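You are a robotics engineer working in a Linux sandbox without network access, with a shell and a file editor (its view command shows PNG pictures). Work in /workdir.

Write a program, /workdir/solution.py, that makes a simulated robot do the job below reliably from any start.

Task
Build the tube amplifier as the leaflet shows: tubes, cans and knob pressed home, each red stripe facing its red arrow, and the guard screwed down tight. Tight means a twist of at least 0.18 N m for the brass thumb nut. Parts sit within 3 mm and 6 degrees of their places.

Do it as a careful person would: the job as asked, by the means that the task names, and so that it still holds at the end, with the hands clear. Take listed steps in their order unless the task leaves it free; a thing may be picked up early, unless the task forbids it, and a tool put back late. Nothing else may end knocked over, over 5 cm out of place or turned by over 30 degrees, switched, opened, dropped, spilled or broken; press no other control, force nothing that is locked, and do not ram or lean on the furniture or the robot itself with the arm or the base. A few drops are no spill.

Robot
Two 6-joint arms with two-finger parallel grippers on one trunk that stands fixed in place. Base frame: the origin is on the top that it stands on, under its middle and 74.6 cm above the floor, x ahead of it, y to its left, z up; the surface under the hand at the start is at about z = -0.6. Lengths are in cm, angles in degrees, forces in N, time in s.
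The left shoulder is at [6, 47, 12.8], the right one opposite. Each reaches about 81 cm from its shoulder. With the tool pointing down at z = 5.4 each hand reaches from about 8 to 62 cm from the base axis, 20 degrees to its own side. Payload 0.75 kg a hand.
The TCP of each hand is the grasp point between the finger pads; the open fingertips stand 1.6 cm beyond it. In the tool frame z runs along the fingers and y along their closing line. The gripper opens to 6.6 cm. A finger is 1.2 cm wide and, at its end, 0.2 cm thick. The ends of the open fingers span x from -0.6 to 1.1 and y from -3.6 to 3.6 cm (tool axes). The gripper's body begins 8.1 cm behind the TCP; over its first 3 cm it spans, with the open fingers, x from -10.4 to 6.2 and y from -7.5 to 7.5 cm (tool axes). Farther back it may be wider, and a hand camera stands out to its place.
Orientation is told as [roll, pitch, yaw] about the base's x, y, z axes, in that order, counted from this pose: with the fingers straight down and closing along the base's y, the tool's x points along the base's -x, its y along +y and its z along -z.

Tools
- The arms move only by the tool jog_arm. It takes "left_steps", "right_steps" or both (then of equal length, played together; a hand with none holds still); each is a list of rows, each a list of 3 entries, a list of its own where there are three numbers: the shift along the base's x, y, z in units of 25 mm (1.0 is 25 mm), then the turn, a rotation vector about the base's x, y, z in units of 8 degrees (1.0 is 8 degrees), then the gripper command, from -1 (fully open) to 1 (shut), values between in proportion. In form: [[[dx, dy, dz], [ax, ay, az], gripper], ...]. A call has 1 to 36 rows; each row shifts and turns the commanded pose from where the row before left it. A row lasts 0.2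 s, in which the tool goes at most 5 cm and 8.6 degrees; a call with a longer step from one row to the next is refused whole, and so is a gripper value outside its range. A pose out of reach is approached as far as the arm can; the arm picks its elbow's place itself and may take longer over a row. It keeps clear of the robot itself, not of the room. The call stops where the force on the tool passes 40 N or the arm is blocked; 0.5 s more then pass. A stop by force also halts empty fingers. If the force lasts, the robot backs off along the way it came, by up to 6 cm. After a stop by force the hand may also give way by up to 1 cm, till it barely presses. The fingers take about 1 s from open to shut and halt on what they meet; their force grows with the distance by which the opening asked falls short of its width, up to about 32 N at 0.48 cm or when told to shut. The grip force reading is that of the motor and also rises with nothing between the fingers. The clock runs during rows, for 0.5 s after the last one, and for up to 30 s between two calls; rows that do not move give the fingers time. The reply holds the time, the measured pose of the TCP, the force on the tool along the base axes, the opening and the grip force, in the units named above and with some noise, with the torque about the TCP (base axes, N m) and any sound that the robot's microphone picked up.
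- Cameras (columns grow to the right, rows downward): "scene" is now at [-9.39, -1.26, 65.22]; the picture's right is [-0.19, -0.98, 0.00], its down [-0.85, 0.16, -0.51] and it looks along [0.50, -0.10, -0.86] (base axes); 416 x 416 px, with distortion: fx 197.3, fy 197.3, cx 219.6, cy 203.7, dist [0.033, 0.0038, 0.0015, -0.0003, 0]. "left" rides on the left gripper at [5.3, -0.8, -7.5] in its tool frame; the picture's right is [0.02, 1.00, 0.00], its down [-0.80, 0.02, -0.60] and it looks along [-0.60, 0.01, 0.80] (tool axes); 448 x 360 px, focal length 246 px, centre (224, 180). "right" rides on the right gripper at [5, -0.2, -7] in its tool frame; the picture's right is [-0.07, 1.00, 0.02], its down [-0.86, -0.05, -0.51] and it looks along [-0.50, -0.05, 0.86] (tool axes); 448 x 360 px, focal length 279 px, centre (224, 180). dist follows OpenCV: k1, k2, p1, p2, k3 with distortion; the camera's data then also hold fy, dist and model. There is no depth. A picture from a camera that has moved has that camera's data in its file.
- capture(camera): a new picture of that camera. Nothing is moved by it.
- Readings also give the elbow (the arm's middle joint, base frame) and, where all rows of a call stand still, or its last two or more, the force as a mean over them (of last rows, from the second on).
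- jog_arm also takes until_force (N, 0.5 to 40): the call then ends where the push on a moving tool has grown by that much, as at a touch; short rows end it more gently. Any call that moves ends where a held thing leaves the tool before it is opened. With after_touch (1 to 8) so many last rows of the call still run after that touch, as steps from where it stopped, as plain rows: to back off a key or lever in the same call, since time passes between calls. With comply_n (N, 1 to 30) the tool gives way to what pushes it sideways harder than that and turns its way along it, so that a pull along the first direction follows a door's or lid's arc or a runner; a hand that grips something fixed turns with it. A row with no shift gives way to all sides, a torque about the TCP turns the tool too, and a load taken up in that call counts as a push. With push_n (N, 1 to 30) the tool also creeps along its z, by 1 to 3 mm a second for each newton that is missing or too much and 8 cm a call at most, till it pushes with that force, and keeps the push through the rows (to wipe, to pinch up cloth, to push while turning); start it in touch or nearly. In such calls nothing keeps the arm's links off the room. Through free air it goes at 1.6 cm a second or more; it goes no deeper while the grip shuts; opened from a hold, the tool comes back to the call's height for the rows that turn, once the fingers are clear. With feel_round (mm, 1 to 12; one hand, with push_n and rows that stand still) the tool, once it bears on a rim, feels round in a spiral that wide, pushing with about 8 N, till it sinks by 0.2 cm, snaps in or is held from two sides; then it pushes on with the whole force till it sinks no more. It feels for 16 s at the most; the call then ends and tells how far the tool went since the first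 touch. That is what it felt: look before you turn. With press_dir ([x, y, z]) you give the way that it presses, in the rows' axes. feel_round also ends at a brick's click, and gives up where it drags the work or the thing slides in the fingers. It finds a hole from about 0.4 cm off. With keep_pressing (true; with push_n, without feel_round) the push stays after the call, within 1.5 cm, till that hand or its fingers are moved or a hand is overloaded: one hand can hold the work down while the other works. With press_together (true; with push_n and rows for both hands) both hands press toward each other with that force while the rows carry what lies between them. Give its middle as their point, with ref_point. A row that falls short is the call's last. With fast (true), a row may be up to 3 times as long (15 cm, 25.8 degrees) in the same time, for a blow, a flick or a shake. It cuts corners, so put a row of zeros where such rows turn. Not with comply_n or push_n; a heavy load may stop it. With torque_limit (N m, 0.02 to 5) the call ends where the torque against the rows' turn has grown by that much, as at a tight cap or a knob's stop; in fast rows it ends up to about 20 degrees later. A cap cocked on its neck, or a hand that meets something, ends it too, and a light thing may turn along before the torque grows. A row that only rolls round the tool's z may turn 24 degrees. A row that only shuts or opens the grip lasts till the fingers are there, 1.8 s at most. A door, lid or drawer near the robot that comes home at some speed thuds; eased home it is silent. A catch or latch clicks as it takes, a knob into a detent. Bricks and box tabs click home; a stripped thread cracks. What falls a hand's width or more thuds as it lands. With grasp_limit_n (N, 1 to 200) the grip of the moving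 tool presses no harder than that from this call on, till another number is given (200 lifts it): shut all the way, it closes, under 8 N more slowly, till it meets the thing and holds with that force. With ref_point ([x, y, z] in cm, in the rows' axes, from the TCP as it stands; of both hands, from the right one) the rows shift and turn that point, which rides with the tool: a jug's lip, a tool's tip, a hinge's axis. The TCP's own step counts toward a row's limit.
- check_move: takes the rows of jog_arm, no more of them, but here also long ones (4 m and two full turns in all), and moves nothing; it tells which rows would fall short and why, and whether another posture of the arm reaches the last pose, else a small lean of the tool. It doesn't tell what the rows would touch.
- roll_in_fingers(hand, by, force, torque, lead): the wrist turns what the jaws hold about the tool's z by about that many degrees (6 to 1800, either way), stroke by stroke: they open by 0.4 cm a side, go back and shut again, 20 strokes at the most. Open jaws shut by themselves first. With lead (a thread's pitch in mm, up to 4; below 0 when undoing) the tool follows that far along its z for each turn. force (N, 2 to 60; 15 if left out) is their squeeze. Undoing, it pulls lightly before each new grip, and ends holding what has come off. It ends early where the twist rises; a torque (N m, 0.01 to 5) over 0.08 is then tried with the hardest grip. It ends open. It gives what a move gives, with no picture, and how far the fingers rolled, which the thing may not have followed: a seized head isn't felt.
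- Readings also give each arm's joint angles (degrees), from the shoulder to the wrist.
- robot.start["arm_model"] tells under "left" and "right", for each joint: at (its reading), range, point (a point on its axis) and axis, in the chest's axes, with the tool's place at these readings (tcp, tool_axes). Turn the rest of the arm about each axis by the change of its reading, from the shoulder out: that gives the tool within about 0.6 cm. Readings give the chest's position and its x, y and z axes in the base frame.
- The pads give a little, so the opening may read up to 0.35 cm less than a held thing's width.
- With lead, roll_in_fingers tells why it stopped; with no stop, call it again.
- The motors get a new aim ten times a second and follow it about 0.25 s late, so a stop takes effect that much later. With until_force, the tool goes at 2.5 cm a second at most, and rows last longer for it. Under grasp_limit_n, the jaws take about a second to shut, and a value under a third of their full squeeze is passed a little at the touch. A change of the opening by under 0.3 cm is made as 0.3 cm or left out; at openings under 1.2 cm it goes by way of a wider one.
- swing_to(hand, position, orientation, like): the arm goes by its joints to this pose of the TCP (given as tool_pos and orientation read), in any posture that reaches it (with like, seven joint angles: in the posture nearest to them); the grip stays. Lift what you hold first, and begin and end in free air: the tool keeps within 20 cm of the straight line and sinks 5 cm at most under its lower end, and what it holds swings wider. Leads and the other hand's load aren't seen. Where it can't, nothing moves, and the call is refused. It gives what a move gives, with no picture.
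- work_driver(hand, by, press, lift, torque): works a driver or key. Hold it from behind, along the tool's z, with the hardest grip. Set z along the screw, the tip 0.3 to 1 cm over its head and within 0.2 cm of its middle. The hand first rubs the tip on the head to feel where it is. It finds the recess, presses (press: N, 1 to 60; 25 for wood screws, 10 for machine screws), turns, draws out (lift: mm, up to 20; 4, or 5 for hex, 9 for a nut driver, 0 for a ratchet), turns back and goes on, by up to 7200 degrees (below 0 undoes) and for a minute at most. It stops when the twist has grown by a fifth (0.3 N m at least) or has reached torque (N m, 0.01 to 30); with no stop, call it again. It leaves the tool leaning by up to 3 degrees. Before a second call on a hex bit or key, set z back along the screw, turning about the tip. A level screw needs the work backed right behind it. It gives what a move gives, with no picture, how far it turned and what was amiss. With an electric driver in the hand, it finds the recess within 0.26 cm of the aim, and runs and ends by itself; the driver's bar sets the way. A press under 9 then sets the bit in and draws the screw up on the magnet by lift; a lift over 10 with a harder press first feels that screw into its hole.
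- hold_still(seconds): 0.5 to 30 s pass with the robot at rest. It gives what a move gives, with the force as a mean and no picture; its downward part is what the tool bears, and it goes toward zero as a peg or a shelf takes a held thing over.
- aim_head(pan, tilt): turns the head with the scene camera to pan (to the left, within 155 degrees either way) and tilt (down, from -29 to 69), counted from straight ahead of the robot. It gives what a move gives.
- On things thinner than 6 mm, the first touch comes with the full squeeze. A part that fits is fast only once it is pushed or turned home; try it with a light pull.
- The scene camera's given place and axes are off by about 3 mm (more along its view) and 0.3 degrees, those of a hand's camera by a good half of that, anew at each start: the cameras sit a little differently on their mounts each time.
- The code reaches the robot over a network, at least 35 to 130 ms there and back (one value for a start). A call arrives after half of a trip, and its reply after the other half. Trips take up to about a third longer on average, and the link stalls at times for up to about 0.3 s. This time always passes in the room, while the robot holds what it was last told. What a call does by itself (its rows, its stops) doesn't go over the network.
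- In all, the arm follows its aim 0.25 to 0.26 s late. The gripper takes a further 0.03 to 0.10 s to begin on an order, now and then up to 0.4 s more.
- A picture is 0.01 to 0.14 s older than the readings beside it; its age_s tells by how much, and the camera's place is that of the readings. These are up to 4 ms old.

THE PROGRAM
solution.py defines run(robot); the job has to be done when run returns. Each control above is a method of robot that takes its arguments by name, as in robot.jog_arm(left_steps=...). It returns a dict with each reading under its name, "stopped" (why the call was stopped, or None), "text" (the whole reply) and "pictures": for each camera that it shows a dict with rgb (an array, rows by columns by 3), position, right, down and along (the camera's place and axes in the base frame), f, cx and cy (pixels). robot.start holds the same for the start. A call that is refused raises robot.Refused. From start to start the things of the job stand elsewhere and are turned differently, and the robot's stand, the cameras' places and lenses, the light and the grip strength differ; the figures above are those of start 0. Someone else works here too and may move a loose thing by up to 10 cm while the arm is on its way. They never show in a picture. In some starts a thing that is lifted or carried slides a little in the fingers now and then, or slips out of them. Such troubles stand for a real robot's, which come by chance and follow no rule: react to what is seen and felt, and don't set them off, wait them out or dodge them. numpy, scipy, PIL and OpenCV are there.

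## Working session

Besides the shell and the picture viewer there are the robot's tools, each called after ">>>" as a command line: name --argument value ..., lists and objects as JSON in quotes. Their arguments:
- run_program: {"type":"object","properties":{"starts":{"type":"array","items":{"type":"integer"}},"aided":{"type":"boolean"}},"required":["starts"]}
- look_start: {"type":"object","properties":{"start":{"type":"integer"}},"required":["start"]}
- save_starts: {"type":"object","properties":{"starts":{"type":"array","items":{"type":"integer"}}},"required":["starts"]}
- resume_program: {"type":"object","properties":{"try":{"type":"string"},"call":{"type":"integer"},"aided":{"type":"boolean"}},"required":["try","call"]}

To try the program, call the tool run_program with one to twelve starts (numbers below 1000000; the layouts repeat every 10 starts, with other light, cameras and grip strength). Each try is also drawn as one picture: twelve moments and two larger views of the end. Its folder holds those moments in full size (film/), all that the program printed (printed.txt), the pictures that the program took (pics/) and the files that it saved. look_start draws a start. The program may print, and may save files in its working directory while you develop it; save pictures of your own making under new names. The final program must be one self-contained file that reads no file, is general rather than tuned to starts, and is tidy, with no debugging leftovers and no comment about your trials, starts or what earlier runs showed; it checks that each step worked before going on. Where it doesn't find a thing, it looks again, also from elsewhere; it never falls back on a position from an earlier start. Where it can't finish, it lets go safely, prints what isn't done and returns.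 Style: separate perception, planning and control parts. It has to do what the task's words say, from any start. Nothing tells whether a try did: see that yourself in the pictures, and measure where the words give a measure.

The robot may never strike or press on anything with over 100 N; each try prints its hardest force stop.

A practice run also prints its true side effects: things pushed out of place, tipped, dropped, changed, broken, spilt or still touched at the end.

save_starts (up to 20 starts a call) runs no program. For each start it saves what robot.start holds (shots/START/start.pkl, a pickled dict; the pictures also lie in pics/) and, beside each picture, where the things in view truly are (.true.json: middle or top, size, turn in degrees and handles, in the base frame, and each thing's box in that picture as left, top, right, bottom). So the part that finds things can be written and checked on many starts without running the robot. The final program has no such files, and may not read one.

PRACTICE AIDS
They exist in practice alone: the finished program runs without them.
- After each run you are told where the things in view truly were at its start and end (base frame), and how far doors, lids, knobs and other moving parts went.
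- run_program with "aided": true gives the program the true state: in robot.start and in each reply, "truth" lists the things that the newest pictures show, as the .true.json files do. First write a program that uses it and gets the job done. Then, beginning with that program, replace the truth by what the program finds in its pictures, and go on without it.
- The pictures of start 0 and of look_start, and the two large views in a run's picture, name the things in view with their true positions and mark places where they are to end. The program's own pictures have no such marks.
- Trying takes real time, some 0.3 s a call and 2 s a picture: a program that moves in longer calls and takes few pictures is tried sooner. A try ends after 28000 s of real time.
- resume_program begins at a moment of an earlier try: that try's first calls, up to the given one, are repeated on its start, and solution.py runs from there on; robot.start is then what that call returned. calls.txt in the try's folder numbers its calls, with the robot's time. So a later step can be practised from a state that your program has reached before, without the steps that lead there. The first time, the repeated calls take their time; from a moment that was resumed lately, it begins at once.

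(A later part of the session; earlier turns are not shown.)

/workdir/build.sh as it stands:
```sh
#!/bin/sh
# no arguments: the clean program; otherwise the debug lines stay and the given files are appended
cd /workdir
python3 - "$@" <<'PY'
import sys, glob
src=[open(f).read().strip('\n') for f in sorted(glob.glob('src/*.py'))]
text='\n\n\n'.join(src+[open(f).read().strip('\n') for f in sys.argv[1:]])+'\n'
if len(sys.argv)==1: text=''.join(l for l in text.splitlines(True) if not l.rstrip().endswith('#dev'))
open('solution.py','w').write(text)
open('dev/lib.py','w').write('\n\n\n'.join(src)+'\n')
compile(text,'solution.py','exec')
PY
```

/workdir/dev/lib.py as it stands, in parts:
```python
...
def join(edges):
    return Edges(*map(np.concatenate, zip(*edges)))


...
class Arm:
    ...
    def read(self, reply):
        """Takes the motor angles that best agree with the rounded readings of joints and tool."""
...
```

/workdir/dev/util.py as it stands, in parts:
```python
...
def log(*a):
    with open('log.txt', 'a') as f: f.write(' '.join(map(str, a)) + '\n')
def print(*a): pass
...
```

>>> run_program --starts '[100,101,102,103,104,105,106,107,108,109]' --aided true

```text
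start 100: the program ran to its end; ended at 688 s after 356 calls; force stops 0; side effects: none; picture: runs/047_start100/film.png
truly, at the start (base frame, cm): amplifier chassis middle [41.1, -12.3, 8.8], turned 102.0 degrees; guard pillar middle [47.3, -33.2, 5.5], turned -23.0 degrees; guard pillar middle [49.8, -38.2, 5.5], turned 105.0 degrees; tube guard middle [28.2, -37.3, 2.0], turned 92.0 degrees; large vacuum tube middle [45.4, 13.1, 1.9], turned 160.0 degrees; large vacuum tube middle [41.4, 25.6, 1.9], turned -1.0 degrees; small vacuum tube middle [23.5, 0.7, 1.4], turned -48.0 degrees; small vacuum tube middle [18.9, 14.1, 0.4], turned 175.0 degrees; capacitor can middle [48.6, 7.9, 1.6], turned 26.0 degrees; capacitor can middle [24.8, -8.6, 1.6], turned 79.0 degrees; brass thumb nut middle [24.0, -43.5, 1.2], turned -147.0 degrees; brass thumb nut middle [20.5, -14.8, 0.2], turned -1.0 degrees; volume knob middle [15.7, 18.8, 0.3], turned 43.0 degrees; amplifier project board middle [38.1, -10.8, 0.9], turned -88.0 degrees; amplifier leaflet middle [66.6, 5.3, 12.3], turned -90.0 degrees
truly, at the end (base frame, cm): amplifier chassis middle [41.1, -12.3, 8.8], turned 102.0 degrees; guard pillar middle [47.3, -33.2, 5.5], turned -23.0 degrees; guard pillar middle [49.8, -38.1, 5.5], turned 105.0 degrees; tube guard middle [28.2, -37.3, 2.0], turned 92.0 degrees; large vacuum tube middle [41.0, -9.5, 9.7], turned 97.0 degrees; large vacuum tube middle [42.2, -14.9, 9.7], turned 103.0 degrees; small vacuum tube middle [23.5, 0.7, 1.4], turned -48.0 degrees; small vacuum tube middle [18.9, 14.1, 0.4], turned 175.0 degrees; capacitor can middle [48.6, 7.9, 1.6], turned 26.0 degrees; capacitor can middle [24.8, -8.6, 1.6], turned 79.0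 degrees; brass thumb nut middle [24.0, -43.5, 1.2], turned -147.0 degrees; brass thumb nut middle [20.5, -14.8, 0.2], turned -1.0 degrees; volume knob middle [15.7, 18.8, 0.3], turned 43.0 degrees; amplifier project board middle [38.1, -10.8, 0.9], turned -88.0 degrees; purple band t-shirt middle [30.9, 48.5, 3.8], its own corners (two of the hem, then the upper outer ends) [[17.9, 48.1, -0.1], [31.6, 51.0, -0.4], [21.1, 35.9, -0.5], [22.8, 54.6, -0.5]], the middle of its top edge [43.9, 46.1, -0.1], 13% lying open; amplifier leaflet middle [66.6, 5.3, 12.3], turned -90.0 degrees

start 101: the program ran to its end; ended at 792 s after 420 calls; force stops 0; side effects: none; picture: runs/047_start101/film.png
truly, at the start (base frame, cm): amplifier chassis middle [37.2, 10.9, 9.0], turned 156.0 degrees; guard pillar middle [41.0, -14.2, 5.7], turned 109.0 degrees; guard pillar middle [45.6, -18.6, 5.7], turned -167.0 degrees; tube guard middle [23.6, -18.2, 2.2], turned 90.0 degrees; large vacuum tube middle [42.3, 25.3, 2.1], turned 79.0 degrees; large vacuum tube middle [40.3, 43.5, 2.1], turned -29.0 degrees; small vacuum tube middle [14.5, 30.4, 0.6], turned 51.0 degrees; small vacuum tube middle [23.8, 23.6, 1.6], turned -83.0 degrees; capacitor can middle [38.5, 36.8, 1.8], turned -142.0 degrees; capacitor can middle [15.6, 25.8, 0.7], turned 139.0 degrees; brass thumb nut middle [14.9, -22.4, 0.3], turned -30.0 degrees; brass thumb nut middle [31.4, -19.8, 1.3], turned -70.0 degrees; volume knob middle [13.3, 10.2, 0.4], turned 10.0 degrees; duster middle [28.4, -47.8, 1.0], its own corners [[22.7, -45.7, 0.7], [23.2, -53.9, -0.4], [36.5, -41.2, -0.4], [31.3, -34.0, -0.2]], 32% lying open; amplifier project board middle [34.6, 8.2, 1.0], turned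 -90.0 degrees
truly, at the end (base frame, cm): amplifier chassis middle [37.2, 10.9, 9.0], turned 156.0 degrees; guard pillar middle [41.0, -14.2, 5.7], turned 109.0 degrees; guard pillar middle [45.6, -18.6, 5.7], turned -167.0 degrees; tube guard middle [23.6, -18.2, 2.2], turned 90.0 degrees; large vacuum tube middle [40.0, 10.2, 9.9], turned 163.0 degrees; large vacuum tube middle [34.9, 12.5, 9.9], turned 155.0 degrees; small vacuum tube middle [14.5, 30.4, 0.6], turned 51.0 degrees; small vacuum tube middle [23.8, 23.6, 1.6], turned -83.0 degrees; capacitor can middle [38.5, 36.8, 1.8], turned -142.0 degrees; capacitor can middle [15.6, 25.8, 0.7], turned 139.0 degrees; brass thumb nut middle [14.9, -22.4, 0.3], turned -30.0 degrees; brass thumb nut middle [31.4, -19.8, 1.3], turned -70.0 degrees; volume knob middle [13.3, 10.2, 0.4], turned 10.0 degrees; amplifier project board middle [34.6, 8.2, 1.0], turned -90.0 degrees; duster middle [28.4, -47.8, 1.0], its own corners [[22.7, -45.7, 0.7], [23.2, -53.9, -0.4], [36.5, -41.2, -0.4], [31.3, -34.0, -0.2]], 32% lying open; amplifier leaflet middle [63.8, 24.4, 13.5], turned -91.0 degrees

start 102: the program ran to its end; ended at 912 s after 463 calls; force stops 0; side effects: none; picture: runs/047_start102/film.png
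truly, at the start (base frame, cm): amplifier chassis middle [40.1, 6.3, 8.4], turned -95.0 degrees; guard pillar middle [42.8, -17.5, 5.3], turned 75.0 degrees; guard pillar middle [41.1, -22.3, 5.3], turned 106.0 degrees; tube guard middle [24.6, -18.3, 2.1], turned 86.0 degrees; large vacuum tube middle [44.3, 28.0, 1.9], turned -92.0 degrees; large vacuum tube middle [47.9, 36.9, 1.9], turned 128.0 degrees; small vacuum tube middle [20.5, 18.2, 0.8], turned -106.0 degrees; small vacuum tube middle [26.8, 18.9, 1.5], turned -173.0 degrees; capacitor can middle [42.2, 23.6, 1.7], turned -29.0 degrees; capacitor can middle [19.6, 26.8, 0.8], turned 109.0 degrees; brass thumb nut middle [15.3, 0.1, 0.3], turned 156.0 degrees; brass thumb nut middle [26.1, 1.9, 1.3], turned 44.0 degrees; volume knob middle [22.0, 6.0, 1.4], turned -142.0 degrees; amplifier project board middle [37.0, 5.2, 1.0], turned -95.0 degrees; amplifier leaflet middle [68.5, 19.4, 12.7], turned -95.0 degrees; purple band t-shirt middle [36.8, 64.9, 4.0], its own corners (two of the hem, then the upper outer ends) [[23.7, 66.1, 0.0], [37.7, 67.3, -0.2], [25.5, 53.6, -0.3], [29.4, 72.0, -0.3]], the middle of its top edge [49.3, 61.0, 0.1], 13% lying open
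truly, at the end (base frame, cm): amplifier chassis middle [40.2, 6.3, 8.4], turned -95.0 degrees; guard pillar middle [42.9, -17.5, 5.3], turned 75.0 degrees; guard pillar middle [41.2, -22.3, 5.3], turned 106.0 degrees; tube guard middle [24.7, -18.3, 2.1], turned 86.0 degrees; large vacuum tube middle [39.5, 3.7, 9.3], turned -96.0 degrees; large vacuum tube middle [40.0, 8.9, 9.3], turned -92.0 degrees; small vacuum tube middle [20.5, 18.2, 0.8], turned -106.0 degrees; small vacuum tube middle [26.9, 18.9, 1.5], turned -173.0 degrees; capacitor can middle [42.2, 23.6, 1.7], turned -29.0 degrees; capacitor can middle [19.6, 26.8, 0.8], turned 109.0 degrees; brass thumb nut middle [15.3, 0.1, 0.3], turned 156.0 degrees; brass thumb nut middle [26.2, 1.9, 1.3], turned 44.0 degrees; volume knob middle [22.1, 6.0, 1.4], turned -142.0 degrees; amplifier project board middle [37.1, 5.2, 1.0], turned -95.0 degrees; duster middle [26.3, -50.0, 1.1], its own corners [[20.7, -47.5, 0.8], [20.6, -55.7, -0.3], [34.9, -44.2, -0.3], [30.2, -36.6, -0.2]], 32% lying open; amplifier leaflet middle [68.5, 19.4, 12.7], turned -95.0 degrees

start 103: the program ran to its end; ended at 772 s after 444 calls; force stops 0; side effects: none; picture: runs/047_start103/film.png
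truly, at the start (base frame, cm): amplifier chassis middle [37.6, 17.2, 8.7], turned -92.0 degrees; guard pillar middle [40.2, -2.8, 5.5], turned 65.0 degrees; guard pillar middle [43.8, -11.2, 5.5], turned -150.0 degrees; tube guard middle [22.9, -8.1, 2.0], turned 88.0 degrees; large vacuum tube middle [43.7, 54.0, 1.9], turned -40.0 degrees; large vacuum tube middle [45.5, 43.7, 1.9], turned 22.0 degrees; small vacuum tube middle [21.6, 24.9, 1.4], turned -79.0 degrees; small vacuum tube middle [17.3, 56.2, 0.5], turned 149.0 degrees; capacitor can middle [39.8, 32.8, 1.6], turned -24.0 degrees; capacitor can middle [20.1, 20.5, 1.6], turned -100.0 degrees; brass thumb nut middle [15.6, -8.4, 0.2], turned 134.0 degrees; brass thumb nut middle [14.1, 7.7, 0.2], turned -42.0 degrees; volume knob middle [16.1, 31.7, 0.3], turned -7.0 degrees; duster middle [26.3, -38.4, 0.9], its own corners [[20.6, -36.1, 0.7], [20.9, -44.2, -0.5], [34.7, -32.1, -0.5], [29.7, -24.7, -0.3]], 32% lying open; purple band t-shirt middle [32.0, 77.0, 3.8], its own corners (two of the hem, then the upper outer ends) [[19.0, 77.6, -0.1], [32.9, 79.4, -0.4], [21.2, 65.2, -0.5], [24.4, 83.7, -0.5]], the middle of its top edge [44.7, 73.6, -0.1], 13% lying open; amplifier leaflet middle [65.5, 37.1, 11.8], turned -93.0 degrees
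truly, at the end (base frame, cm): amplifier chassis middle [37.6, 17.2, 8.7], turned -92.0 degrees; guard pillar middle [40.2, -2.8, 5.5], turned 65.0 degrees; guard pillar middle [43.8, -11.2, 5.5], turned -150.0 degrees; tube guard middle [22.9, -8.1, 2.0], turned 88.0 degrees; large vacuum tube middle [37.0, 14.5, 9.6], turned -92.0 degrees; large vacuum tube middle [37.3, 19.9, 9.6], turned -93.0 degrees; small vacuum tube middle [21.6, 24.9, 1.4], turned -79.0 degrees; small vacuum tube middle [17.3, 56.2, 0.5], turned 149.0 degrees; capacitor can middle [39.8, 32.8, 1.6], turned -24.0 degrees; capacitor can middle [20.1, 20.5, 1.6], turned -100.0 degrees; brass thumb nut middle [15.6, -8.4, 0.2], turned 134.0 degrees; brass thumb nut middle [14.1, 7.7, 0.2], turned -42.0 degrees; volume knob middle [16.1, 31.7, 0.3], turned -7.0 degrees; amplifier project board middle [34.7, 17.3, 0.9], turned -92.0 degrees; duster middle [26.3, -38.4, 0.9], its own corners [[20.6, -36.1, 0.7], [20.9, -44.2, -0.5], [34.7, -32.1, -0.5], [29.7, -24.7, -0.3]], 32% lying open; amplifier leaflet middle [65.5, 37.1, 11.8], turned -93.0 degrees

start 104: the program ran to its end; ended at 761 s after 433 calls; force stops 0; side effects: none; picture: runs/047_start104/film.png
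truly, at the start (base frame, cm): amplifier chassis middle [40.2, 12.2, 8.4], turned -85.0 degrees; guard pillar middle [45.1, -14.6, 5.2], turned -15.0 degrees; guard pillar middle [43.5, -21.6, 5.2], turned -178.0 degrees; tube guard middle [26.5, -17.4, 1.8], turned 87.0 degrees; large vacuum tube middle [43.9, 31.0, 1.7], turned 31.0 degrees; large vacuum tube middle [41.0, 47.1, 1.6], turned 131.0 degrees; small vacuum tube middle [17.2, 19.8, 0.3], turned -140.0 degrees; small vacuum tube middle [15.2, 28.8, 0.3], turned -14.0 degrees; capacitor can middle [46.4, 35.9, 1.5], turned -68.0 degrees; capacitor can middle [18.1, 15.4, 0.5], turned -1.0 degrees; brass thumb nut middle [38.2, -28.1, 1.0], turned -40.0 degrees; brass thumb nut middle [32.1, -20.4, 1.0], turned 139.0 degrees; volume knob middle [24.0, 10.1, 1.1], turned 81.0 degrees; amplifier project board middle [36.9, 7.7, 0.7], turned -90.0 degrees; amplifier leaflet middle [66.2, 25.9, 13.0], turned -90.0 degrees; purple band t-shirt middle [31.6, 67.2, 3.7], its own corners (two of the hem, then the upper outer ends) [[18.5, 67.3, -0.3], [32.4, 69.7, -0.5], [21.4, 55.0, -0.6], [23.7, 73.6, -0.6]], the middle of its top edge [44.5, 64.4, -0.2], 13% lying open
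truly, at the end (base frame, cm): amplifier chassis middle [40.2, 12.3, 8.4], turned -85.0 degrees; guard pillar middle [45.1, -14.6, 5.2], turned -15.0 degrees; guard pillar middle [43.5, -21.6, 5.2], turned -178.0 degrees; tube guard middle [26.5, -17.4, 1.8], turned 88.0 degrees; large vacuum tube middle [40.0, 9.6, 9.3], turned -84.0 degrees; large vacuum tube middle [39.5, 14.9, 9.3], turned -86.0 degrees; small vacuum tube middle [17.2, 19.8, 0.3], turned -140.0 degrees; small vacuum tube middle [15.2, 28.8, 0.3], turned -14.0 degrees; capacitor can middle [46.4, 35.9, 1.5], turned -68.0 degrees; capacitor can middle [18.1, 15.4, 0.5], turned -1.0 degrees; brass thumb nut middle [38.2, -28.1, 1.0], turned -40.0 degrees; brass thumb nut middle [32.1, -20.4, 1.0], turned 139.0 degrees; volume knob middle [24.0, 10.1, 1.1], turned 81.0 degrees; amplifier project board middle [36.9, 7.7, 0.7], turned -90.0 degrees; duster middle [30.9, -48.2, 0.8], its own corners [[25.1, -46.2, 0.5], [25.8, -54.4, -0.6], [39.0, -41.7, -0.6], [33.7, -34.5, -0.5]], 32% lying open; amplifier leaflet middle [66.2, 25.9, 13.0], turned -90.0 degrees

start 105: the program ran to its end; ended at 802 s after 458 calls; force stops 0; side effects: none; picture: runs/047_start105/film.png
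truly, at the start (base frame, cm): amplifier chassis middle [40.8, -8.7, 8.7], turned -86.0 degrees; guard pillar middle [46.5, -27.9, 5.4], turned -93.0 degrees; guard pillar middle [45.2, -37.8, 5.4], turned -92.0 degrees; tube guard middle [26.3, -33.8, 1.9], turned 90.0 degrees; large vacuum tube middle [43.8, 29.1, 1.8], turned -81.0 degrees; large vacuum tube middle [48.2, 13.2, 1.8], turned 85.0 degrees; small vacuum tube middle [19.0, 6.4, 0.8], turned -86.0 degrees; small vacuum tube middle [17.0, -9.4, 0.3], turned -76.0 degrees; capacitor can middle [42.9, 21.7, 1.5], turned 48.0 degrees; capacitor can middle [24.9, -9.3, 1.5], turned -101.0 degrees; brass thumb nut middle [17.9, -15.1, 0.1], turned -152.0 degrees; brass thumb nut middle [35.1, -40.6, 1.1], turned 2.0 degrees; volume knob middle [18.3, 3.1, 0.2], turned -13.0 degrees; amplifier project board middle [37.5, -7.8, 0.8], turned -90.0 degrees; amplifier leaflet middle [66.5, 11.6, 13.3], turned -89.0 degrees
truly, at the end (base frame, cm): amplifier chassis middle [40.9, -8.7, 8.7], turned -86.0 degrees; guard pillar middle [46.5, -27.9, 5.4], turned -93.0 degrees; guard pillar middle [45.2, -37.8, 5.4], turned -92.0 degrees; tube guard middle [26.3, -33.8, 1.9], turned 90.0 degrees; large vacuum tube middle [40.2, -5.9, 9.7], turned -86.0 degrees; large vacuum tube middle [40.6, -11.5, 9.7], turned -89.0 degrees; small vacuum tube middle [19.0, 6.5, 0.8], turned -90.0 degrees; small vacuum tube middle [17.0, -9.4, 0.3], turned -76.0 degrees; capacitor can middle [42.9, 21.8, 1.5], turned 48.0 degrees; capacitor can middle [24.9, -9.3, 1.5], turned -101.0 degrees; brass thumb nut middle [17.9, -15.1, 0.1], turned -152.0 degrees; brass thumb nut middle [35.1, -40.6, 1.1], turned 2.0 degrees;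 volume knob middle [18.3, 3.1, 0.2], turned -13.0 degrees; amplifier project board middle [37.5, -7.7, 0.8], turned -90.0 degrees; purple band t-shirt middle [32.6, 51.8, 3.6], its own corners (two of the hem, then the upper outer ends) [[19.6, 51.9, -0.3], [33.4, 54.2, -0.6], [22.3, 39.6, -0.6], [24.8, 58.3, -0.6]], the middle of its top edge [45.5, 48.8, -0.2], 13% lying open; amplifier leaflet middle [66.5, 11.6, 13.3], turned -89.0 degrees

start 106: the program ran to its end; ended at 814 s after 417 calls; force stops 0; side effects: none; picture: runs/047_start106/film.png
truly, at the start (base frame, cm): amplifier chassis middle [44.0, 18.8, 9.0], turned -77.0 degrees; guard pillar middle [45.8, -5.1, 5.8], turned -138.0 degrees; guard pillar middle [43.5, -11.1, 5.8], turned 70.0 degrees; tube guard middle [23.8, -7.9, 2.4], turned -94.0 degrees; large vacuum tube middle [45.7, 42.5, 2.3], turned 171.0 degrees; large vacuum tube middle [51.6, 38.1, 2.3], turned -28.0 degrees; small vacuum tube middle [23.4, 37.7, 0.8], turned -167.0 degrees; small vacuum tube middle [18.1, 56.7, 0.8], turned -14.0 degrees; capacitor can middle [49.2, 50.1, 2.0], turned 66.0 degrees; capacitor can middle [23.2, 59.2, 1.0], turned 112.0 degrees; brass thumb nut middle [19.3, -8.6, 1.6], turned -132.0 degrees; brass thumb nut middle [24.0, 14.4, 1.6], turned -154.0 degrees; volume knob middle [19.7, 36.8, 0.7], turned -107.0 degrees; duster middle [25.6, -39.5, 1.3], its own corners [[20.1, -36.7, 1.1], [19.7, -44.9, -0.1], [34.4, -34.0, -0.1], [30.1, -26.2, 0.1]], 32% lying open; amplifier project board middle [38.5, 15.2, 1.3], turned -99.0 degrees; purple band t-shirt middle [41.0, 75.0, 4.2], its own corners (two of the hem, then the upper outer ends) [[28.0, 76.7, 0.3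], [42.0, 77.3, 0.0], [29.2, 64.1, -0.1], [33.9, 82.3, -0.1]], the middle of its top edge [53.3, 70.5, 0.3], 13% lying open
truly, at the end (base frame, cm): amplifier chassis middle [44.0, 18.8, 9.0], turned -77.0 degrees; guard pillar middle [45.8, -5.1, 5.8], turned -138.0 degrees; guard pillar middle [43.5, -11.1, 5.8], turned 70.0 degrees; tube guard middle [23.8, -7.9, 2.4], turned -94.0 degrees; large vacuum tube middle [44.1, 16.1, 9.9], turned -80.0 degrees; large vacuum tube middle [42.9, 21.4, 9.9], turned -78.0 degrees; small vacuum tube middle [23.4, 37.7, 0.8], turned -167.0 degrees; small vacuum tube middle [18.1, 56.7, 0.8], turned -14.0 degrees; capacitor can middle [49.2, 50.1, 2.0], turned 66.0 degrees; capacitor can middle [23.2, 59.2, 1.0], turned 112.0 degrees; brass thumb nut middle [19.3, -8.6, 1.6], turned -132.0 degrees; brass thumb nut middle [24.0, 14.4, 1.6], turned -154.0 degrees; volume knob middle [19.7, 36.8, 0.7], turned -107.0 degrees; amplifier project board middle [38.5, 15.2, 1.3], turned -99.0 degrees; amplifier leaflet middle [69.8, 29.8, 13.6], turned -97.0 degrees; duster middle [25.6, -39.5, 1.3], its own corners [[20.1, -36.7, 1.1], [19.7, -44.9, -0.1], [34.4, -34.0, -0.1], [30.1, -26.2, 0.1]], 32% lying open

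start 107: the program ran to its end; ended at 768 s after 433 calls; force stops 0; side effects: none; picture: runs/047_start107/film.png
truly, at the start (base frame, cm): amplifier chassis middle [39.6, 7.5, 8.4], turned -88.0 degrees; guard pillar middle [46.5, -17.7, 5.3], turned -43.0 degrees; guard pillar middle [44.4, -21.4, 5.3], turned 165.0 degrees; tube guard middle [27.7, -18.6, 2.0], turned 91.0 degrees; large vacuum tube middle [44.7, 42.8, 1.8], turned -6.0 degrees; large vacuum tube middle [36.8, 31.6, 5.0], turned 45.0 degrees; small vacuum tube middle [12.0, 24.5, 0.5], turned 2.0 degrees; small vacuum tube middle [21.3, 5.5, 1.0], turned -142.0 degrees; capacitor can middle [44.2, 32.2, 1.6], turned -136.0 degrees; capacitor can middle [18.9, 9.8, 0.7], turned -129.0 degrees; brass thumb nut middle [18.4, -23.3, 0.3], turned 5.0 degrees; brass thumb nut middle [20.6, -5.0, 0.3], turned -40.0 degrees; volume knob middle [22.5, 41.9, 0.9], turned -41.0 degrees; amplifier project board middle [38.3, 5.6, 0.9], turned -91.0 degrees; purple band t-shirt middle [33.9, 65.1, 3.9], its own corners (two of the hem, then the upper outer ends) [[20.8, 65.3, 0.0], [34.7, 67.6, -0.3], [23.4, 53.0, -0.4], [26.0, 71.7, -0.4]], the middle of its top edge [46.6, 62.1, 0.0], 13% lying open; amplifier leaflet middle [68.2, 25.0, 12.7], turned -91.0 degrees
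truly, at the end (base frame, cm): amplifier chassis middle [39.5, 7.5, 8.4], turned -88.0 degrees; guard pillar middle [46.5, -17.7, 5.3], turned -43.0 degrees; guard pillar middle [44.4, -21.4, 5.3], turned 165.0 degrees; tube guard middle [27.7, -18.6, 2.0], turned 91.0 degrees; large vacuum tube middle [39.2, 4.9, 9.3], turned -99.0 degrees; large vacuum tube middle [39.0, 10.1, 9.3], turned -89.0 degrees; small vacuum tube middle [12.0, 24.5, 0.5], turned 2.0 degrees; small vacuum tube middle [21.2, 5.6, 1.0], turned -141.0 degrees; capacitor can middle [44.2, 32.2, 1.6], turned -136.0 degrees; capacitor can middle [18.9, 9.8, 0.7], turned -129.0 degrees; brass thumb nut middle [18.4, -23.3, 0.3], turned 5.0 degrees; brass thumb nut middle [20.6, -5.0, 0.3], turned -40.0 degrees; volume knob middle [22.4, 42.0, 0.9], turned -40.0 degrees; amplifier project board middle [38.3, 5.6, 0.9], turned -91.0 degrees; duster middle [31.6, -50.3, 1.0], its own corners [[25.8, -48.2, 0.7], [26.3, -56.4, -0.4], [39.7, -43.8, -0.4], [34.5, -36.6, -0.2]], 32% lying open; amplifier leaflet middle [68.2, 25.0, 12.7], turned -91.0 degrees

start 108: the program ran to its end; ended at 828 s after 444 calls; force stops 0; side effects: none; picture: runs/047_start108/film.png
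truly, at the start (base frame, cm): amplifier chassis middle [42.5, 6.3, 8.8], turned 104.0 degrees; guard pillar middle [48.2, -17.3, 5.6], turned -92.0 degrees; guard pillar middle [46.4, -23.6, 5.6], turned 92.0 degrees; tube guard middle [28.3, -23.7, 2.2], turned 93.0 degrees; large vacuum tube middle [40.4, 28.4, 2.1], turned 159.0 degrees; large vacuum tube middle [42.6, 36.8, 2.1], turned 171.0 degrees; small vacuum tube middle [23.8, 16.1, 1.6], turned -112.0 degrees; small vacuum tube middle [19.1, 20.6, 1.1], turned -32.0 degrees; capacitor can middle [34.7, 22.7, 3.8], turned -25.0 degrees; capacitor can middle [17.2, 34.5, 0.8], turned -110.0 degrees; brass thumb nut middle [39.9, -18.0, 1.3], turned 167.0 degrees; brass thumb nut middle [33.2, -33.5, 1.3], turned 33.0 degrees; volume knob middle [15.4, 25.6, 0.5], turned -108.0 degrees; duster middle [34.3, -53.7, 1.1], its own corners [[28.4, -51.9, 0.8], [29.4, -60.0, -0.3], [42.0, -46.8, -0.3], [36.4, -39.8, -0.2]], 32% lying open; amplifier project board middle [37.7, 2.5, 1.1], turned -87.0 degrees; amplifier leaflet middle [66.6, 17.4, 12.7], turned -89.0 degrees
truly, at the end (base frame, cm): amplifier chassis middle [42.5, 6.3, 8.8], turned 104.0 degrees; guard pillar middle [48.2, -17.3, 5.6], turned -92.0 degrees; guard pillar middle [46.4, -23.6, 5.6], turned 92.0 degrees; tube guard middle [28.3, -23.7, 2.2], turned 93.0 degrees; large vacuum tube middle [42.3, 9.0, 9.7], turned 103.0 degrees; large vacuum tube middle [43.6, 3.8, 9.7], turned 105.0 degrees; small vacuum tube middle [23.8, 16.1, 1.6], turned -112.0 degrees; small vacuum tube middle [19.1, 20.6, 1.1], turned -33.0 degrees; capacitor can middle [34.8, 22.7, 3.8], turned -25.0 degrees; capacitor can middle [17.2, 34.5, 0.8],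 turned -110.0 degrees; brass thumb nut middle [40.0, -18.0, 1.3], turned 167.0 degrees; brass thumb nut middle [33.3, -33.5, 1.3], turned 33.0 degrees; volume knob middle [15.4, 25.6, 0.5], turned -108.0 degrees; amplifier project board middle [37.7, 2.5, 1.1], turned -87.0 degrees; amplifier leaflet middle [66.6, 17.4, 12.7], turned -89.0 degrees; duster middle [34.3, -53.7, 1.1], its own corners [[28.4, -51.9, 0.8], [29.4, -60.0, -0.3], [42.0, -46.8, -0.3], [36.4, -39.8, -0.2]], 32% lying open

start 109: the program ran to its end; ended at 1030 s after 542 calls; force stops 0; side effects: none; picture: runs/047_start109/film.png
truly, at the start (base frame, cm): amplifier chassis middle [39.0, -3.4, 8.7], turned -91.0 degrees; guard pillar middle [44.2, -22.4, 5.6], turned 106.0 degrees; guard pillar middle [39.4, -28.9, 5.6], turned 22.0 degrees; tube guard middle [23.5, -26.3, 2.4], turned 62.0 degrees; large vacuum tube middle [36.9, 11.3, 2.2], turned -99.0 degrees; large vacuum tube middle [39.5, 25.4, 2.2], turned 173.0 degrees; small vacuum tube middle [22.9, 7.2, 1.8], turned -15.0 degrees; small vacuum tube middle [17.0, 6.5, 0.9], turned -78.0 degrees; capacitor can middle [43.3, 16.7, 2.0], turned 149.0 degrees; capacitor can middle [18.5, 24.7, 1.1], turned -165.0 degrees; brass thumb nut middle [27.4, -32.4, 1.6], turned 9.0 degrees; brass thumb nut middle [12.8, -29.9, 0.6], turned 105.0 degrees; volume knob middle [16.5, 15.3, 0.7], turned -159.0 degrees; amplifier project board middle [35.1, -2.0, 1.3], turned -93.0 degrees; amplifier leaflet middle [63.9, 13.3, 12.6], turned -95.0 degrees
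truly, at the end (base frame, cm): amplifier chassis middle [39.2, -3.3, 8.7], turned -91.0 degrees; guard pillar middle [44.3, -22.3, 5.6], turned 106.0 degrees; guard pillar middle [39.5, -28.8, 5.6], turned 22.0 degrees; tube guard middle [23.6, -26.2, 2.4], turned 62.0 degrees; large vacuum tube middle [38.7, -5.9, 9.6], turned -92.0 degrees; large vacuum tube middle [38.8, -0.7, 9.6], turned -88.0 degrees; small vacuum tube middle [23.0, 7.3, 1.8], turned -15.0 degrees; small vacuum tube middle [17.0, 6.5, 0.9], turned -78.0 degrees; capacitor can middle [43.4, 16.7, 2.0], turned 149.0 degrees; capacitor can middle [18.5, 24.7, 1.1], turned -165.0 degrees; brass thumb nut middle [27.5, -32.4, 1.6], turned 9.0 degrees; brass thumb nut middle [12.8, -29.9, 0.6], turned 105.0 degrees; volume knob middle [16.5, 15.3, 0.7], turned -159.0 degrees; amplifier project board middle [35.2, -1.9, 1.3], turned -93.0 degrees; purple band t-shirt middle [31.8, 56.8, 4.2], its own corners (two of the hem, then the upper outer ends) [[18.8, 57.4, 0.3], [32.7, 59.2, 0.1], [21.0, 45.0, 0.0], [24.2, 63.6, 0.0]], the middle of its top edge [44.5, 53.3, 0.4], 13% lying open; amplifier leaflet middle [63.9, 13.3, 12.6], turned -95.0 degrees
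```

```bash
cd /workdir; ./build.sh; cat > dev/tz.py <<'E'
import glob,re,sys
for d in sorted(glob.glob(f'/workdir/runs/{sys.argv[1]}_start*')):
    L=open(d+'/log.txt').read().split('\n')+['== a b c']; sec=None; out=[]
    for l in L:
        if l.startswith('=='):
            if out: print(d[-3:],sec,' | '.join(out))
            sec=l.split()[3] if 'large' in l else None; out=[]
        elif sec:
            m=re.match(r'\s*(felt True|pushed|pressed|misfit|checked|SETBACK|standing|INJECT|from)',l)
            if m:
                t=re.search(r'T\[(.*?)\] t(\d+) y(-?\d+)',l)
                s='z'+t.group(1).split()[2]+' y'+t.group(3) if t else ' '.join(l.split()[1:])[:70]
                k=m.group(1)[:4]
                if k=='chec': k+=' '+' '.join(l.split()[1:4]); s=''
                if k=='stan': k+=' '+l.split()[1]
                if k=='from': s=l.split()[1][0]+str([round(float(x)) for x in re.findall(r'-?\d+\.\d*',l)]).replace(' ','')
                out.append(k+' '+s)
            elif 'felt False' in l: out.append('x')
            elif '# snap' in l: out.append('SNAP')
E
python3 dev/tz.py 047
```

```text
100 V2 INJE -5 | felt z0.2 y4 | chec 0 0.4 0.0  | push z0.2 y5 | misf z0.2 y6 | from r[8,-2,14] | stan 5.8 z0.2 y6 | from r[8,-2,14] | stan 0.7 z0.2 y1 | SNAP | pres z-0. y1
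100 V3 INJE 5 | felt z0.2 y-5 | chec 1 0.4 0.66  | SNAP | push z-0. y-5
101 V2 INJE -5 | felt z0.4 y7 | chec 1 -0.1 0.0  | SNAP | push z0. y7
101 V3 SETB 245 23 the large tube has slipped from the left hand ['bring', 'pick_u | INJE 5 | felt z0.4 y-6 | chec 1 -0.4 0.0  | push z0.2 y-6 | misf z0.2 y-7 | from l[11,-1,11] | stan -5.8 z0.2 y-7 | from l[11,-1,11] | stan -0.5 z0.2 y-1 | SNAP | pres z0. y-1
102 V2 INJE -3 | felt z0.3 y3 | chec 2 4.7 1.0  | SNAP | push z0.1 y3
102 V3 INJE -3 | INJE -3 | felt z0.3 y2 | chec 2 2.3 1.0  | push z0.2 y1 | misf z0.2 y-1 | from l[11,1,11] | stan 1.6 z0.2 y-1 | SNAP | pres z0.1 y-1
103 V2 INJE -3 | felt z0.2 y3 | chec 2 3.7 0.95  | push z0.2 y3 | misf z0.2 y2 | from l[11,0,11] | stan 2.4 z0.2 y2 | from l[11,1,11] | stan 0.2 z0.2 y-1 | SNAP | pres z0. y-1
103 V3 INJE 12 | felt z0.2 y-12 | chec 2 -11.3 0.9  | push z0.2 y-12 | misf z0.2 y-11 | from l[11,0,11] | stan -10.1 z0.2 y-11 | from l[11,0,12] | stan -1.0 z0.2 y-1 | SNAP | pres z0. y0
104 V2 INJE 3 | felt z0.2 y-3 | chec 2 -8.7 0.88  | push z0.1 y-4 | misf z0.1 y-1 | from l[11,-1,11] | stan -0.8 z0.1 y-1 | SNAP | pres z-0. y-1
104 V3 INJE -8 | felt z0.1 y7 | chec 2 6.5 0.99  | push z0.1 y7 | misf z0.1 y7 | from l[11,-1,11] | stan 6.1 z0.1 y7 | from l[11,-1,11] | stan 0.3 z0.1 y1 | SNAP | pres z-0. y1
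105 V2 INJE -12 | felt z0.1 y10 | chec 2 10.1 0.81  | push z0.1 y10 | misf z0.1 y10 | from r[11,-1,12] | stan 9.8 z0.1 y10 | from r[11,-1,11] | stan 4.0 z0.1 y4 | from r[11,-1,11] | stan 0.2 z0.1 y0 | SNAP | pres z0. y0
105 V3 INJE -5 | felt z0.2 y4 | chec 2 5.0 0.99  | push z0.1 y4 | misf z0.1 y2 | from r[11,-1,11] | stan 2.4 z0.1 y2 | from r[11,-1,12] | stan 2.4 z0.1 y0 | from r[11,-1,11] | stan -1.9 z0.1 y-3 | SNAP | pres z0. y-3
106 V2 INJE -5 | felt z0.1 y4 | chec 2 4.3 1.0  | push z0.1 y4 | misf z0.1 y4 | from l[11,2,11] | stan 5.0 z0.1 y4 | from l[11,2,12] | stan 0.3 z0.1 y-1 | SNAP | pres z0. y-1
106 V3 INJE 3 | felt z0.1 y-3 | chec 2 -1.9 0.86  | SNAP | push z0. y-3
107 V2 INJE 12 | felt z0.2 y-13 | chec 2 -13.0 0.84  | push z0.1 y-13 | misf z0.1 y-13 | from l[11,0,11] | stan -11.8 z0.1 y-13 | from l[11,0,11] | stan 0.3 z0.1 y-1 | SNAP | pres z0. y-1
107 V3 INJE -12 | felt z0.2 y12 | chec 2 12.8 0.97  | push z0.2 y12 | misf z0.1 y12 | from l[11,0,11] | stan 20.9 z0.1 y12 | from l[11,0,11] | stan -5.1 z0.1 y-12 | from l[11,0,11] | stan -0.3 z0.1 y-6 | SNAP | pres z0. y-11
108 V2 INJE -3 | felt z0.2 y7 | chec 1 0.1 0.0  | push z0.1 y8 | misf z0.1 y7 | from l[10,5,11] | stan 7.2 z0.1 y7 | from l[10,5,12] | stan 0.4 z0.1 y0 | SNAP | pres z-0. y1
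108 V3 INJE 12 | felt z0.2 y-12 | chec 2 -12.9 0.5  | push z0.2 y-12 | misf z0.1 y-11 | from l[10,5,11] | stan -10.3 z0.1 y-11 | from l[10,5,11] | stan 1.7 z0.1 y-1 | SNAP | pres z-0. y-1
109 V2 INJE 5 | INJE 12 | felt z0.3 y-12 | chec 2 -10.7 0.99  | push z0.2 y-12 | misf z0.2 y-12 | from r[11,0,12] | stan -14.7 z0.2 y-12 | from r[11,0,11] | stan 0.0 z0.2 y3 | SNAP | pres z0.1 y3
109 V3 INJE -12 | felt z0.2 y10 | chec 2 10.1 0.87  | push z0.2 y9 | misf z0.2 y10 | from r[11,0,11] | stan 9.8 z0.2 y10 | from r[11,0,11] | stan -0.2 z0.2 y-1 | SNAP | pres z0.1 y-1
```

```bash
cd /workdir; awk '/== large tube V3/{f=1} f' runs/047_start107/log.txt | tail -42 | cut -c1-170; ls runs/047_start107/shown | tail -12 | tr '\n' ' '; cat dev/sh.py
```

```text
    dip 0:44/0 2:44/0 0:92/0 1:92/0 3:93/0 6:94/0 8:93/0  i 0 [ 4.  5. 13.]
  rim [-0.39  0.21  0.61] T[-0.4  0.1  0.8] t1 y12
  hover T[0.1 0.1 1.2] t1 y12
    dip 0:-0/0 0:23/0 1:24/0 1:65/0 1:94/0  i -2 [-2. -4.  1.]
  felt True [0.03 0.1  0.06] T[0.1 0.1 0.2] t2 y12
    hold 67 [ 0.01 -0.01  0.01 -0.3   0.17  0.12] 0.19 0.15 0.13 0.47 2 err [ 0.   0.1  0.2 -1.3] [ 0.1  0.1  0.2 -1.1]
    stripe 0.46 [[12.7  1. ]]
    stripe 0.24 [[15.9  0.5]]
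  checked 2 12.8 0.97 T[0.1 0.1 0.3] t2 y12
    dip 0:14/0 2:13/0 3:20/0 4:20/7  i 1 [-2. -2.  6.]
    hold 69 [ 0.02 -0.   -0.01  0.02  0.38 -0.01] 0.39 0.19 0.35 0.41 2 err [ 0.   0.1  0.2 -0.9] [ 0.1  0.1  0.2 -0.5]
  pushed [-0.02  0.07  0.03] T[0.1 0.1 0.2] t2 y12
  released T[-0.   0.   0.1] t0 y12
  confirm 0.16 [0.43 0.33 0.04] 8
    stripe 0.05 []
    stripe 0.2 []
  misfit [0.53 0.04 7.68] T[-0.   0.   0.1] t0 y12
    from left [11.25 -0.34 11.42]
    stripe 0.51 [[21.1  0.9]]
  standing 20.9 T[-0.   0.   0.1] t0 y12
  pick 0.5 left 0@[0.0,0.0,5.6] 4.9 [39.27  5.53  5.8 ]
  take: off [-0.14  0.16 -0.06  0.6  -0.01 -0.96] 0.13
  at [ 0.03 -0.02  0.37 -0.04  0.15 -0.05]
  shut 2.66 29.2
    from left [11.35 -0.34 11.46]
    stripe 0.42 [[-6.  1.]]
  standing -5.1 T[-0.   0.   0.1] t0 y-12
  pick 0.5 left 0@[-0.0,0.0,5.6] 4.9 [39.43  5.51  5.88]
  take: off [-0.01  0.08 -0.01  0.48  0.01 -0.79] 0.01
  at [0.02 0.01 0.05 0.13 0.14 0.06]
  shut 2.67 29.2
    from left [11.27 -0.28 11.28]
    stripe 0.41 [[-0.4  1. ]]
  standing -0.3 T[0.1 0.  0.1] t0 y-6
  top left 0@[-0.0,0.1,8.2] [-0.74 -0.53  0.  ]
    chassis [-0.01 -0.   -0.    0.01  0.01  0.03] 0.84 61 C[39.5, 7.5] -88.0 W[39.3  7.8  5. ] -88.3
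   # snap 431 jog_arm snap
    dip 0:17/0 0:45/0 0:102/0 2:102/0 5:106/112 10:107/87 8:83/32 6:82/23 6:104/10 6:102/14 13:107/18 16:107/9 19:106/8 23:116/9 snap i 1 [-2.  3. 19.]
  height 0.18
  pressed T[0.1 0.  0. ] t0 y-11
END 433 768.4
rss 362 cpu 108
035.jpg 036.jpg 037.jpg 038.jpg 039.jpg 040.jpg 041.jpg 042.jpg 043.jpg 044.jpg 045.jpg 046.jpg import sys,glob,cv2,numpy as np
run=glob.glob(f'/workdir/runs/{sys.argv[1]}')[0]; F=sorted(glob.glob(run+'/shown/*.jpg'))
sel=eval('np.r_['+sys.argv[2]+']') if len(sys.argv)>2 else range(len(F)); cols=int(sys.argv[3]) if len(sys.argv)>3 else 4
w=min(1500//cols,896); ims=[cv2.resize(cv2.imread(F[k]),(w,w*360//448),interpolation=cv2.INTER_AREA) for k in sel if k<len(F)]
ims+=[ims[0]*0]*(-len(ims)%cols); cv2.imwrite('/tmp/m.png',np.vstack([np.hstack(ims[k:k+cols]) for k in range(0,len(ims),cols)])); print(len(F))
```

```bash
cd /workdir; wc -l solution.py; python3 dev/sh.py 047_start107 40:47 3
```

```text
3081 solution.py
47
```

View /tmp/m.png

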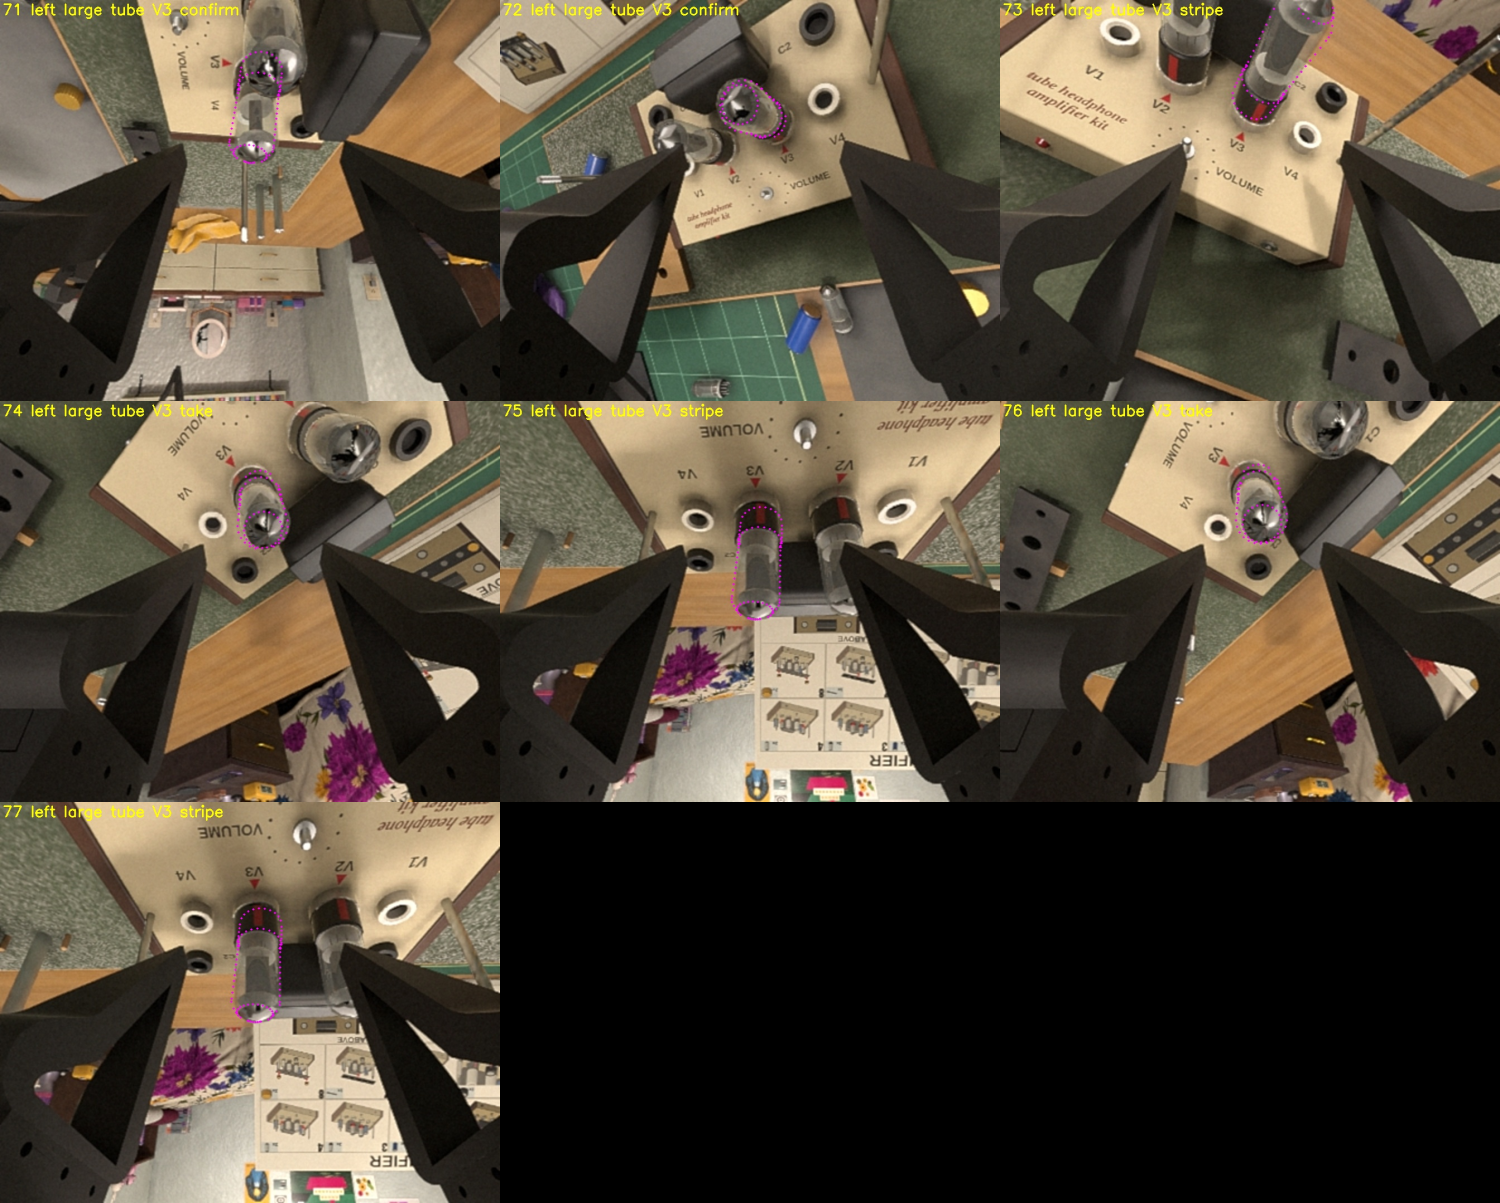

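```bash
cd /workdir; python3 - <<'E'
import glob,re
for d in sorted(glob.glob('runs/03[03]_start*')+glob.glob('runs/047_start*')+glob.glob('runs/02[5-9]_start*')):
    try: L=open(d+'/log.txt').read().split('\n')
    except: continue
    sec=None; lk=None; out=[]
    for l in L:
        if l.startswith('=='): sec=l.split()[1][:2]+l.split()[3] if 'tube' in l else None
        if 'confirm' in l: lk=l.split()[1]
        if sec and 'misfit' in l: out.append(f'{sec} {lk} '+re.sub(r'\s+',' ',l[9:]).rsplit(' y',1)[0])
    if out: print(d[5:8],d[-3:],' | '.join(out))
E
cat dev/off.py; grep -n "def fit_shape" -A32 src/30_vision.py
```

```text
027 t34 laV2 0.44 [0.1 0.1 0.5] T[0. 0.1 0.1] t0
028 t43 smV4 0.23 [ 0.13 -0.12 1.46] T[ 0. -0. 0.1] t0
029 t63 smV4 0.12 [0.04 0. 0. ] T[-0.1 -0. 0.2] t0
029 t68 smV1 0.13 [0.03 0. 0. ] T[0. 0.1 0.1] t0
030 t73 laV2 0.0 [0.01 0. 0. ] T[0.1 0.1 0.2] t0
030 t78 smV1 0.03 [0.03 0. 0. ] T[ 0. -0. 0.1] t0 | smV4 0.14 [ 0.15 -0.04 9.53] T[ 0. -0.1 0.3] t177
030 t83 laV2 0.08 [0.07 0. 0. ] T[-0. -0. 0.2] t0
033 t83 laV3 0.07 [0.03 0. 0. ] T[0. 0. 0.2] t0
033 t85 smV1 0.26 [ 0.16 -0.13 3.09] T[0. 0. 0.1] t0
033 t88 smV1 0.0 [0.02 0. 0. ] T[0. 0.1 0.1] t0 | smV1 0.0 [ 0. -0.02 0. ] T[0. 0.1 0.1] t0
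047 100 laV2 0.0 [0.02 0. 0. ] T[0.1 0. 0.2] t0
047 101 laV3 0.0 [0.01 0. 0. ] T[0. 0.1 0.2] t0
047 102 laV3 0.35 [0.37 0.1 4.06] T[-0. 0. 0.2] t0
047 103 laV2 0.07 [0.03 0. 0. ] T[ 0.1 -0. 0.2] t0 | laV3 0.0 [0.03 0. 0. ] T[0. 0. 0.2] t0
047 104 laV2 0.09 [0.04 0. 0. ] T[ 0. -0. 0.1] t0 | laV3 0.35 [0.03 0.07 1.37] T[ 0. -0.1 0.1] t0
047 105 laV2 0.09 [0.01 0. 0. ] T[0.1 0.1 0.1] t0 | laV3 0.19 [ 0.07 -0.1 1.64] T[-0. 0.1 0.1] t0
047 106 laV2 0.0 [0.01 0. 0. ] T[0. 0.1 0.1] t0
047 107 laV2 0.23 [0.08 0.18 2.93] T[0. 0. 0.1] t0 | laV3 0.16 [0.53 0.04 7.68] T[-0. 0. 0.1] t0
047 108 laV2 0.03 [0.02 0. 0. ] T[0. 0. 0.1] t0 | laV3 0.0 [0.06 0. 0. ] T[-0. 0.1 0.1] t0
047 109 laV2 0.14 [0.19 0.28 4.75] T[-0. -0. 0.2] t0 | laV3 0.18 [ 0.25 -0.03 4.05] T[ 0. -0. 0.2] t0
"""offline: A = load(run, view index) -> Assembly with the arms where they were; V(run, k) -> View"""
import sys,os,pickle
os.makedirs('/tmp/mock',exist_ok=True); os.chdir('/tmp/mock')
exec(open('/workdir/dev/lib.py').read()); exec(open('/workdir/dev/util.py').read())
del print
def log(*a): print(*a)
def show(*a): pass
class R0:
    class Refused(Exception): pass
    def __init__(s): s.start=pickle.load(open('/workdir/shots/0/start.pkl','rb')); s.p=s.start['pictures']; s.ch=None; s.truth=[]; s.n=s.clock=0
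    def capture(s,camera): return dict(pictures=s.p)
def raw(run,k): return pickle.load(open(f'/workdir/runs/{run}/views/{k:03d}.pkl','rb'))
def load(run,k):
    v=raw(run,k); R=R0(); R.truth=v['truth']; hold=Arm.hold; held=[]; Arm.hold=lambda a,p:held.append((a,p))
    A=restore(R,f'/workdir/runs/{run}/views/{k:03d}.pkl'); Arm.hold=hold
    a=A.rig.arms[v['hand']]; o=A.rig.other(a); a.motors=v['motors']; a.opening=a.asked_opening=v['opening']; o.motors=o.kinematics.joints(v['other'])-o.kinematics.offset
    for arm,p in held: arm.hold(p); arm.opening=min(arm.opening,2*getattr(p.kind,'radius',2)*A.world.scale)
    return A
def V(run,k):
    v=raw(run,k); w=View(dict(rgb=v['rgb'],f=v['f'],cx=v['c'][0],cy=v['c'][1]),v['pose'],v['gains']); w.index=k
    w.clear=np.unpackbits(v['clear'])[:w.clear.size].reshape(w.clear.shape); w.screens=[Solid(*s) for s in v['screens']]; return w
136:def fit_shape(shape, scale, guess, views, spread, reaches=(6, 4, 3, 2), screens=(), start=None, pivot=np.eye(4)):
137-    """The pose near the guess at which the shape's edges lie on those of the pictures.
138-
139-    `spread` is how far the guess may be off, along and about the axes of `pivot`, a pose in the shape.
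140-    """
141-    pose = guess if start is None else start
142-    prior = np.diag(1.0 / np.square(spread))
143-    for reach in reaches:
144-        rows, offsets, found = [], [], []
145-        for view in views:
146-            edges = visible_edges(shape, scale, pose, view, screens)
147-            pixels, normals = view.normals(pose, edges)
148-            offset, strength = nearest_edges(view, pixels, normals, edges.colour, reach)
149-            nudged = view.pixels(apply(pose @ pivot @ twist(1e-3 * np.eye(6)) @ inverse(pivot), edges.points))
150-            rows.append(dot(nudged - pixels, normals).T / 1e-3)
151-            offsets.append(offset)
152-            found.append(strength > 2.5)
153-        rows, offsets, found = map(np.concatenate, (rows, offsets, found))
154-        drift, step = untwist(inverse(guess @ pivot) @ pose @ pivot), np.zeros(6)
155-        for tolerance in reach * np.array([1.0, 0.6, 0.4, 0.25, 0.2]):
156-            weights = found / (1 + ((offsets - rows @ step) / tolerance) ** 2) / (2.5 * tolerance) ** 2
157-            information = rows.T @ (rows * weights[:, None])
158-            step = np.linalg.solve(information + prior, rows.T @ (weights * offsets) - prior @ drift)
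159-        pose = pose @ pivot @ twist(step) @ inverse(pivot)
160-    agreeing = found & (np.abs(offsets - rows @ step) < 0.8)
161-    return Fit(pose, information, agreeing.sum() / max(len(agreeing), 1), len(agreeing))
162-
163-
164-def colour_gains(view, scale, chassis):
165-    """The gains that make the transformer grey and give the top plate its usual brightness."""
166-    grey, plate = (np.median(sample(view.rgb, view.pixels(apply(chassis, scale * spots[:, :3]))), 0) + 1
167-                   for spots in (CHASSIS.GREY_SPOTS, CHASSIS.PATCHES[:24]))
168-    balance = np.clip(grey.mean() / grey * [1, 1.015, 0.98], 0.85, 1.15)
```

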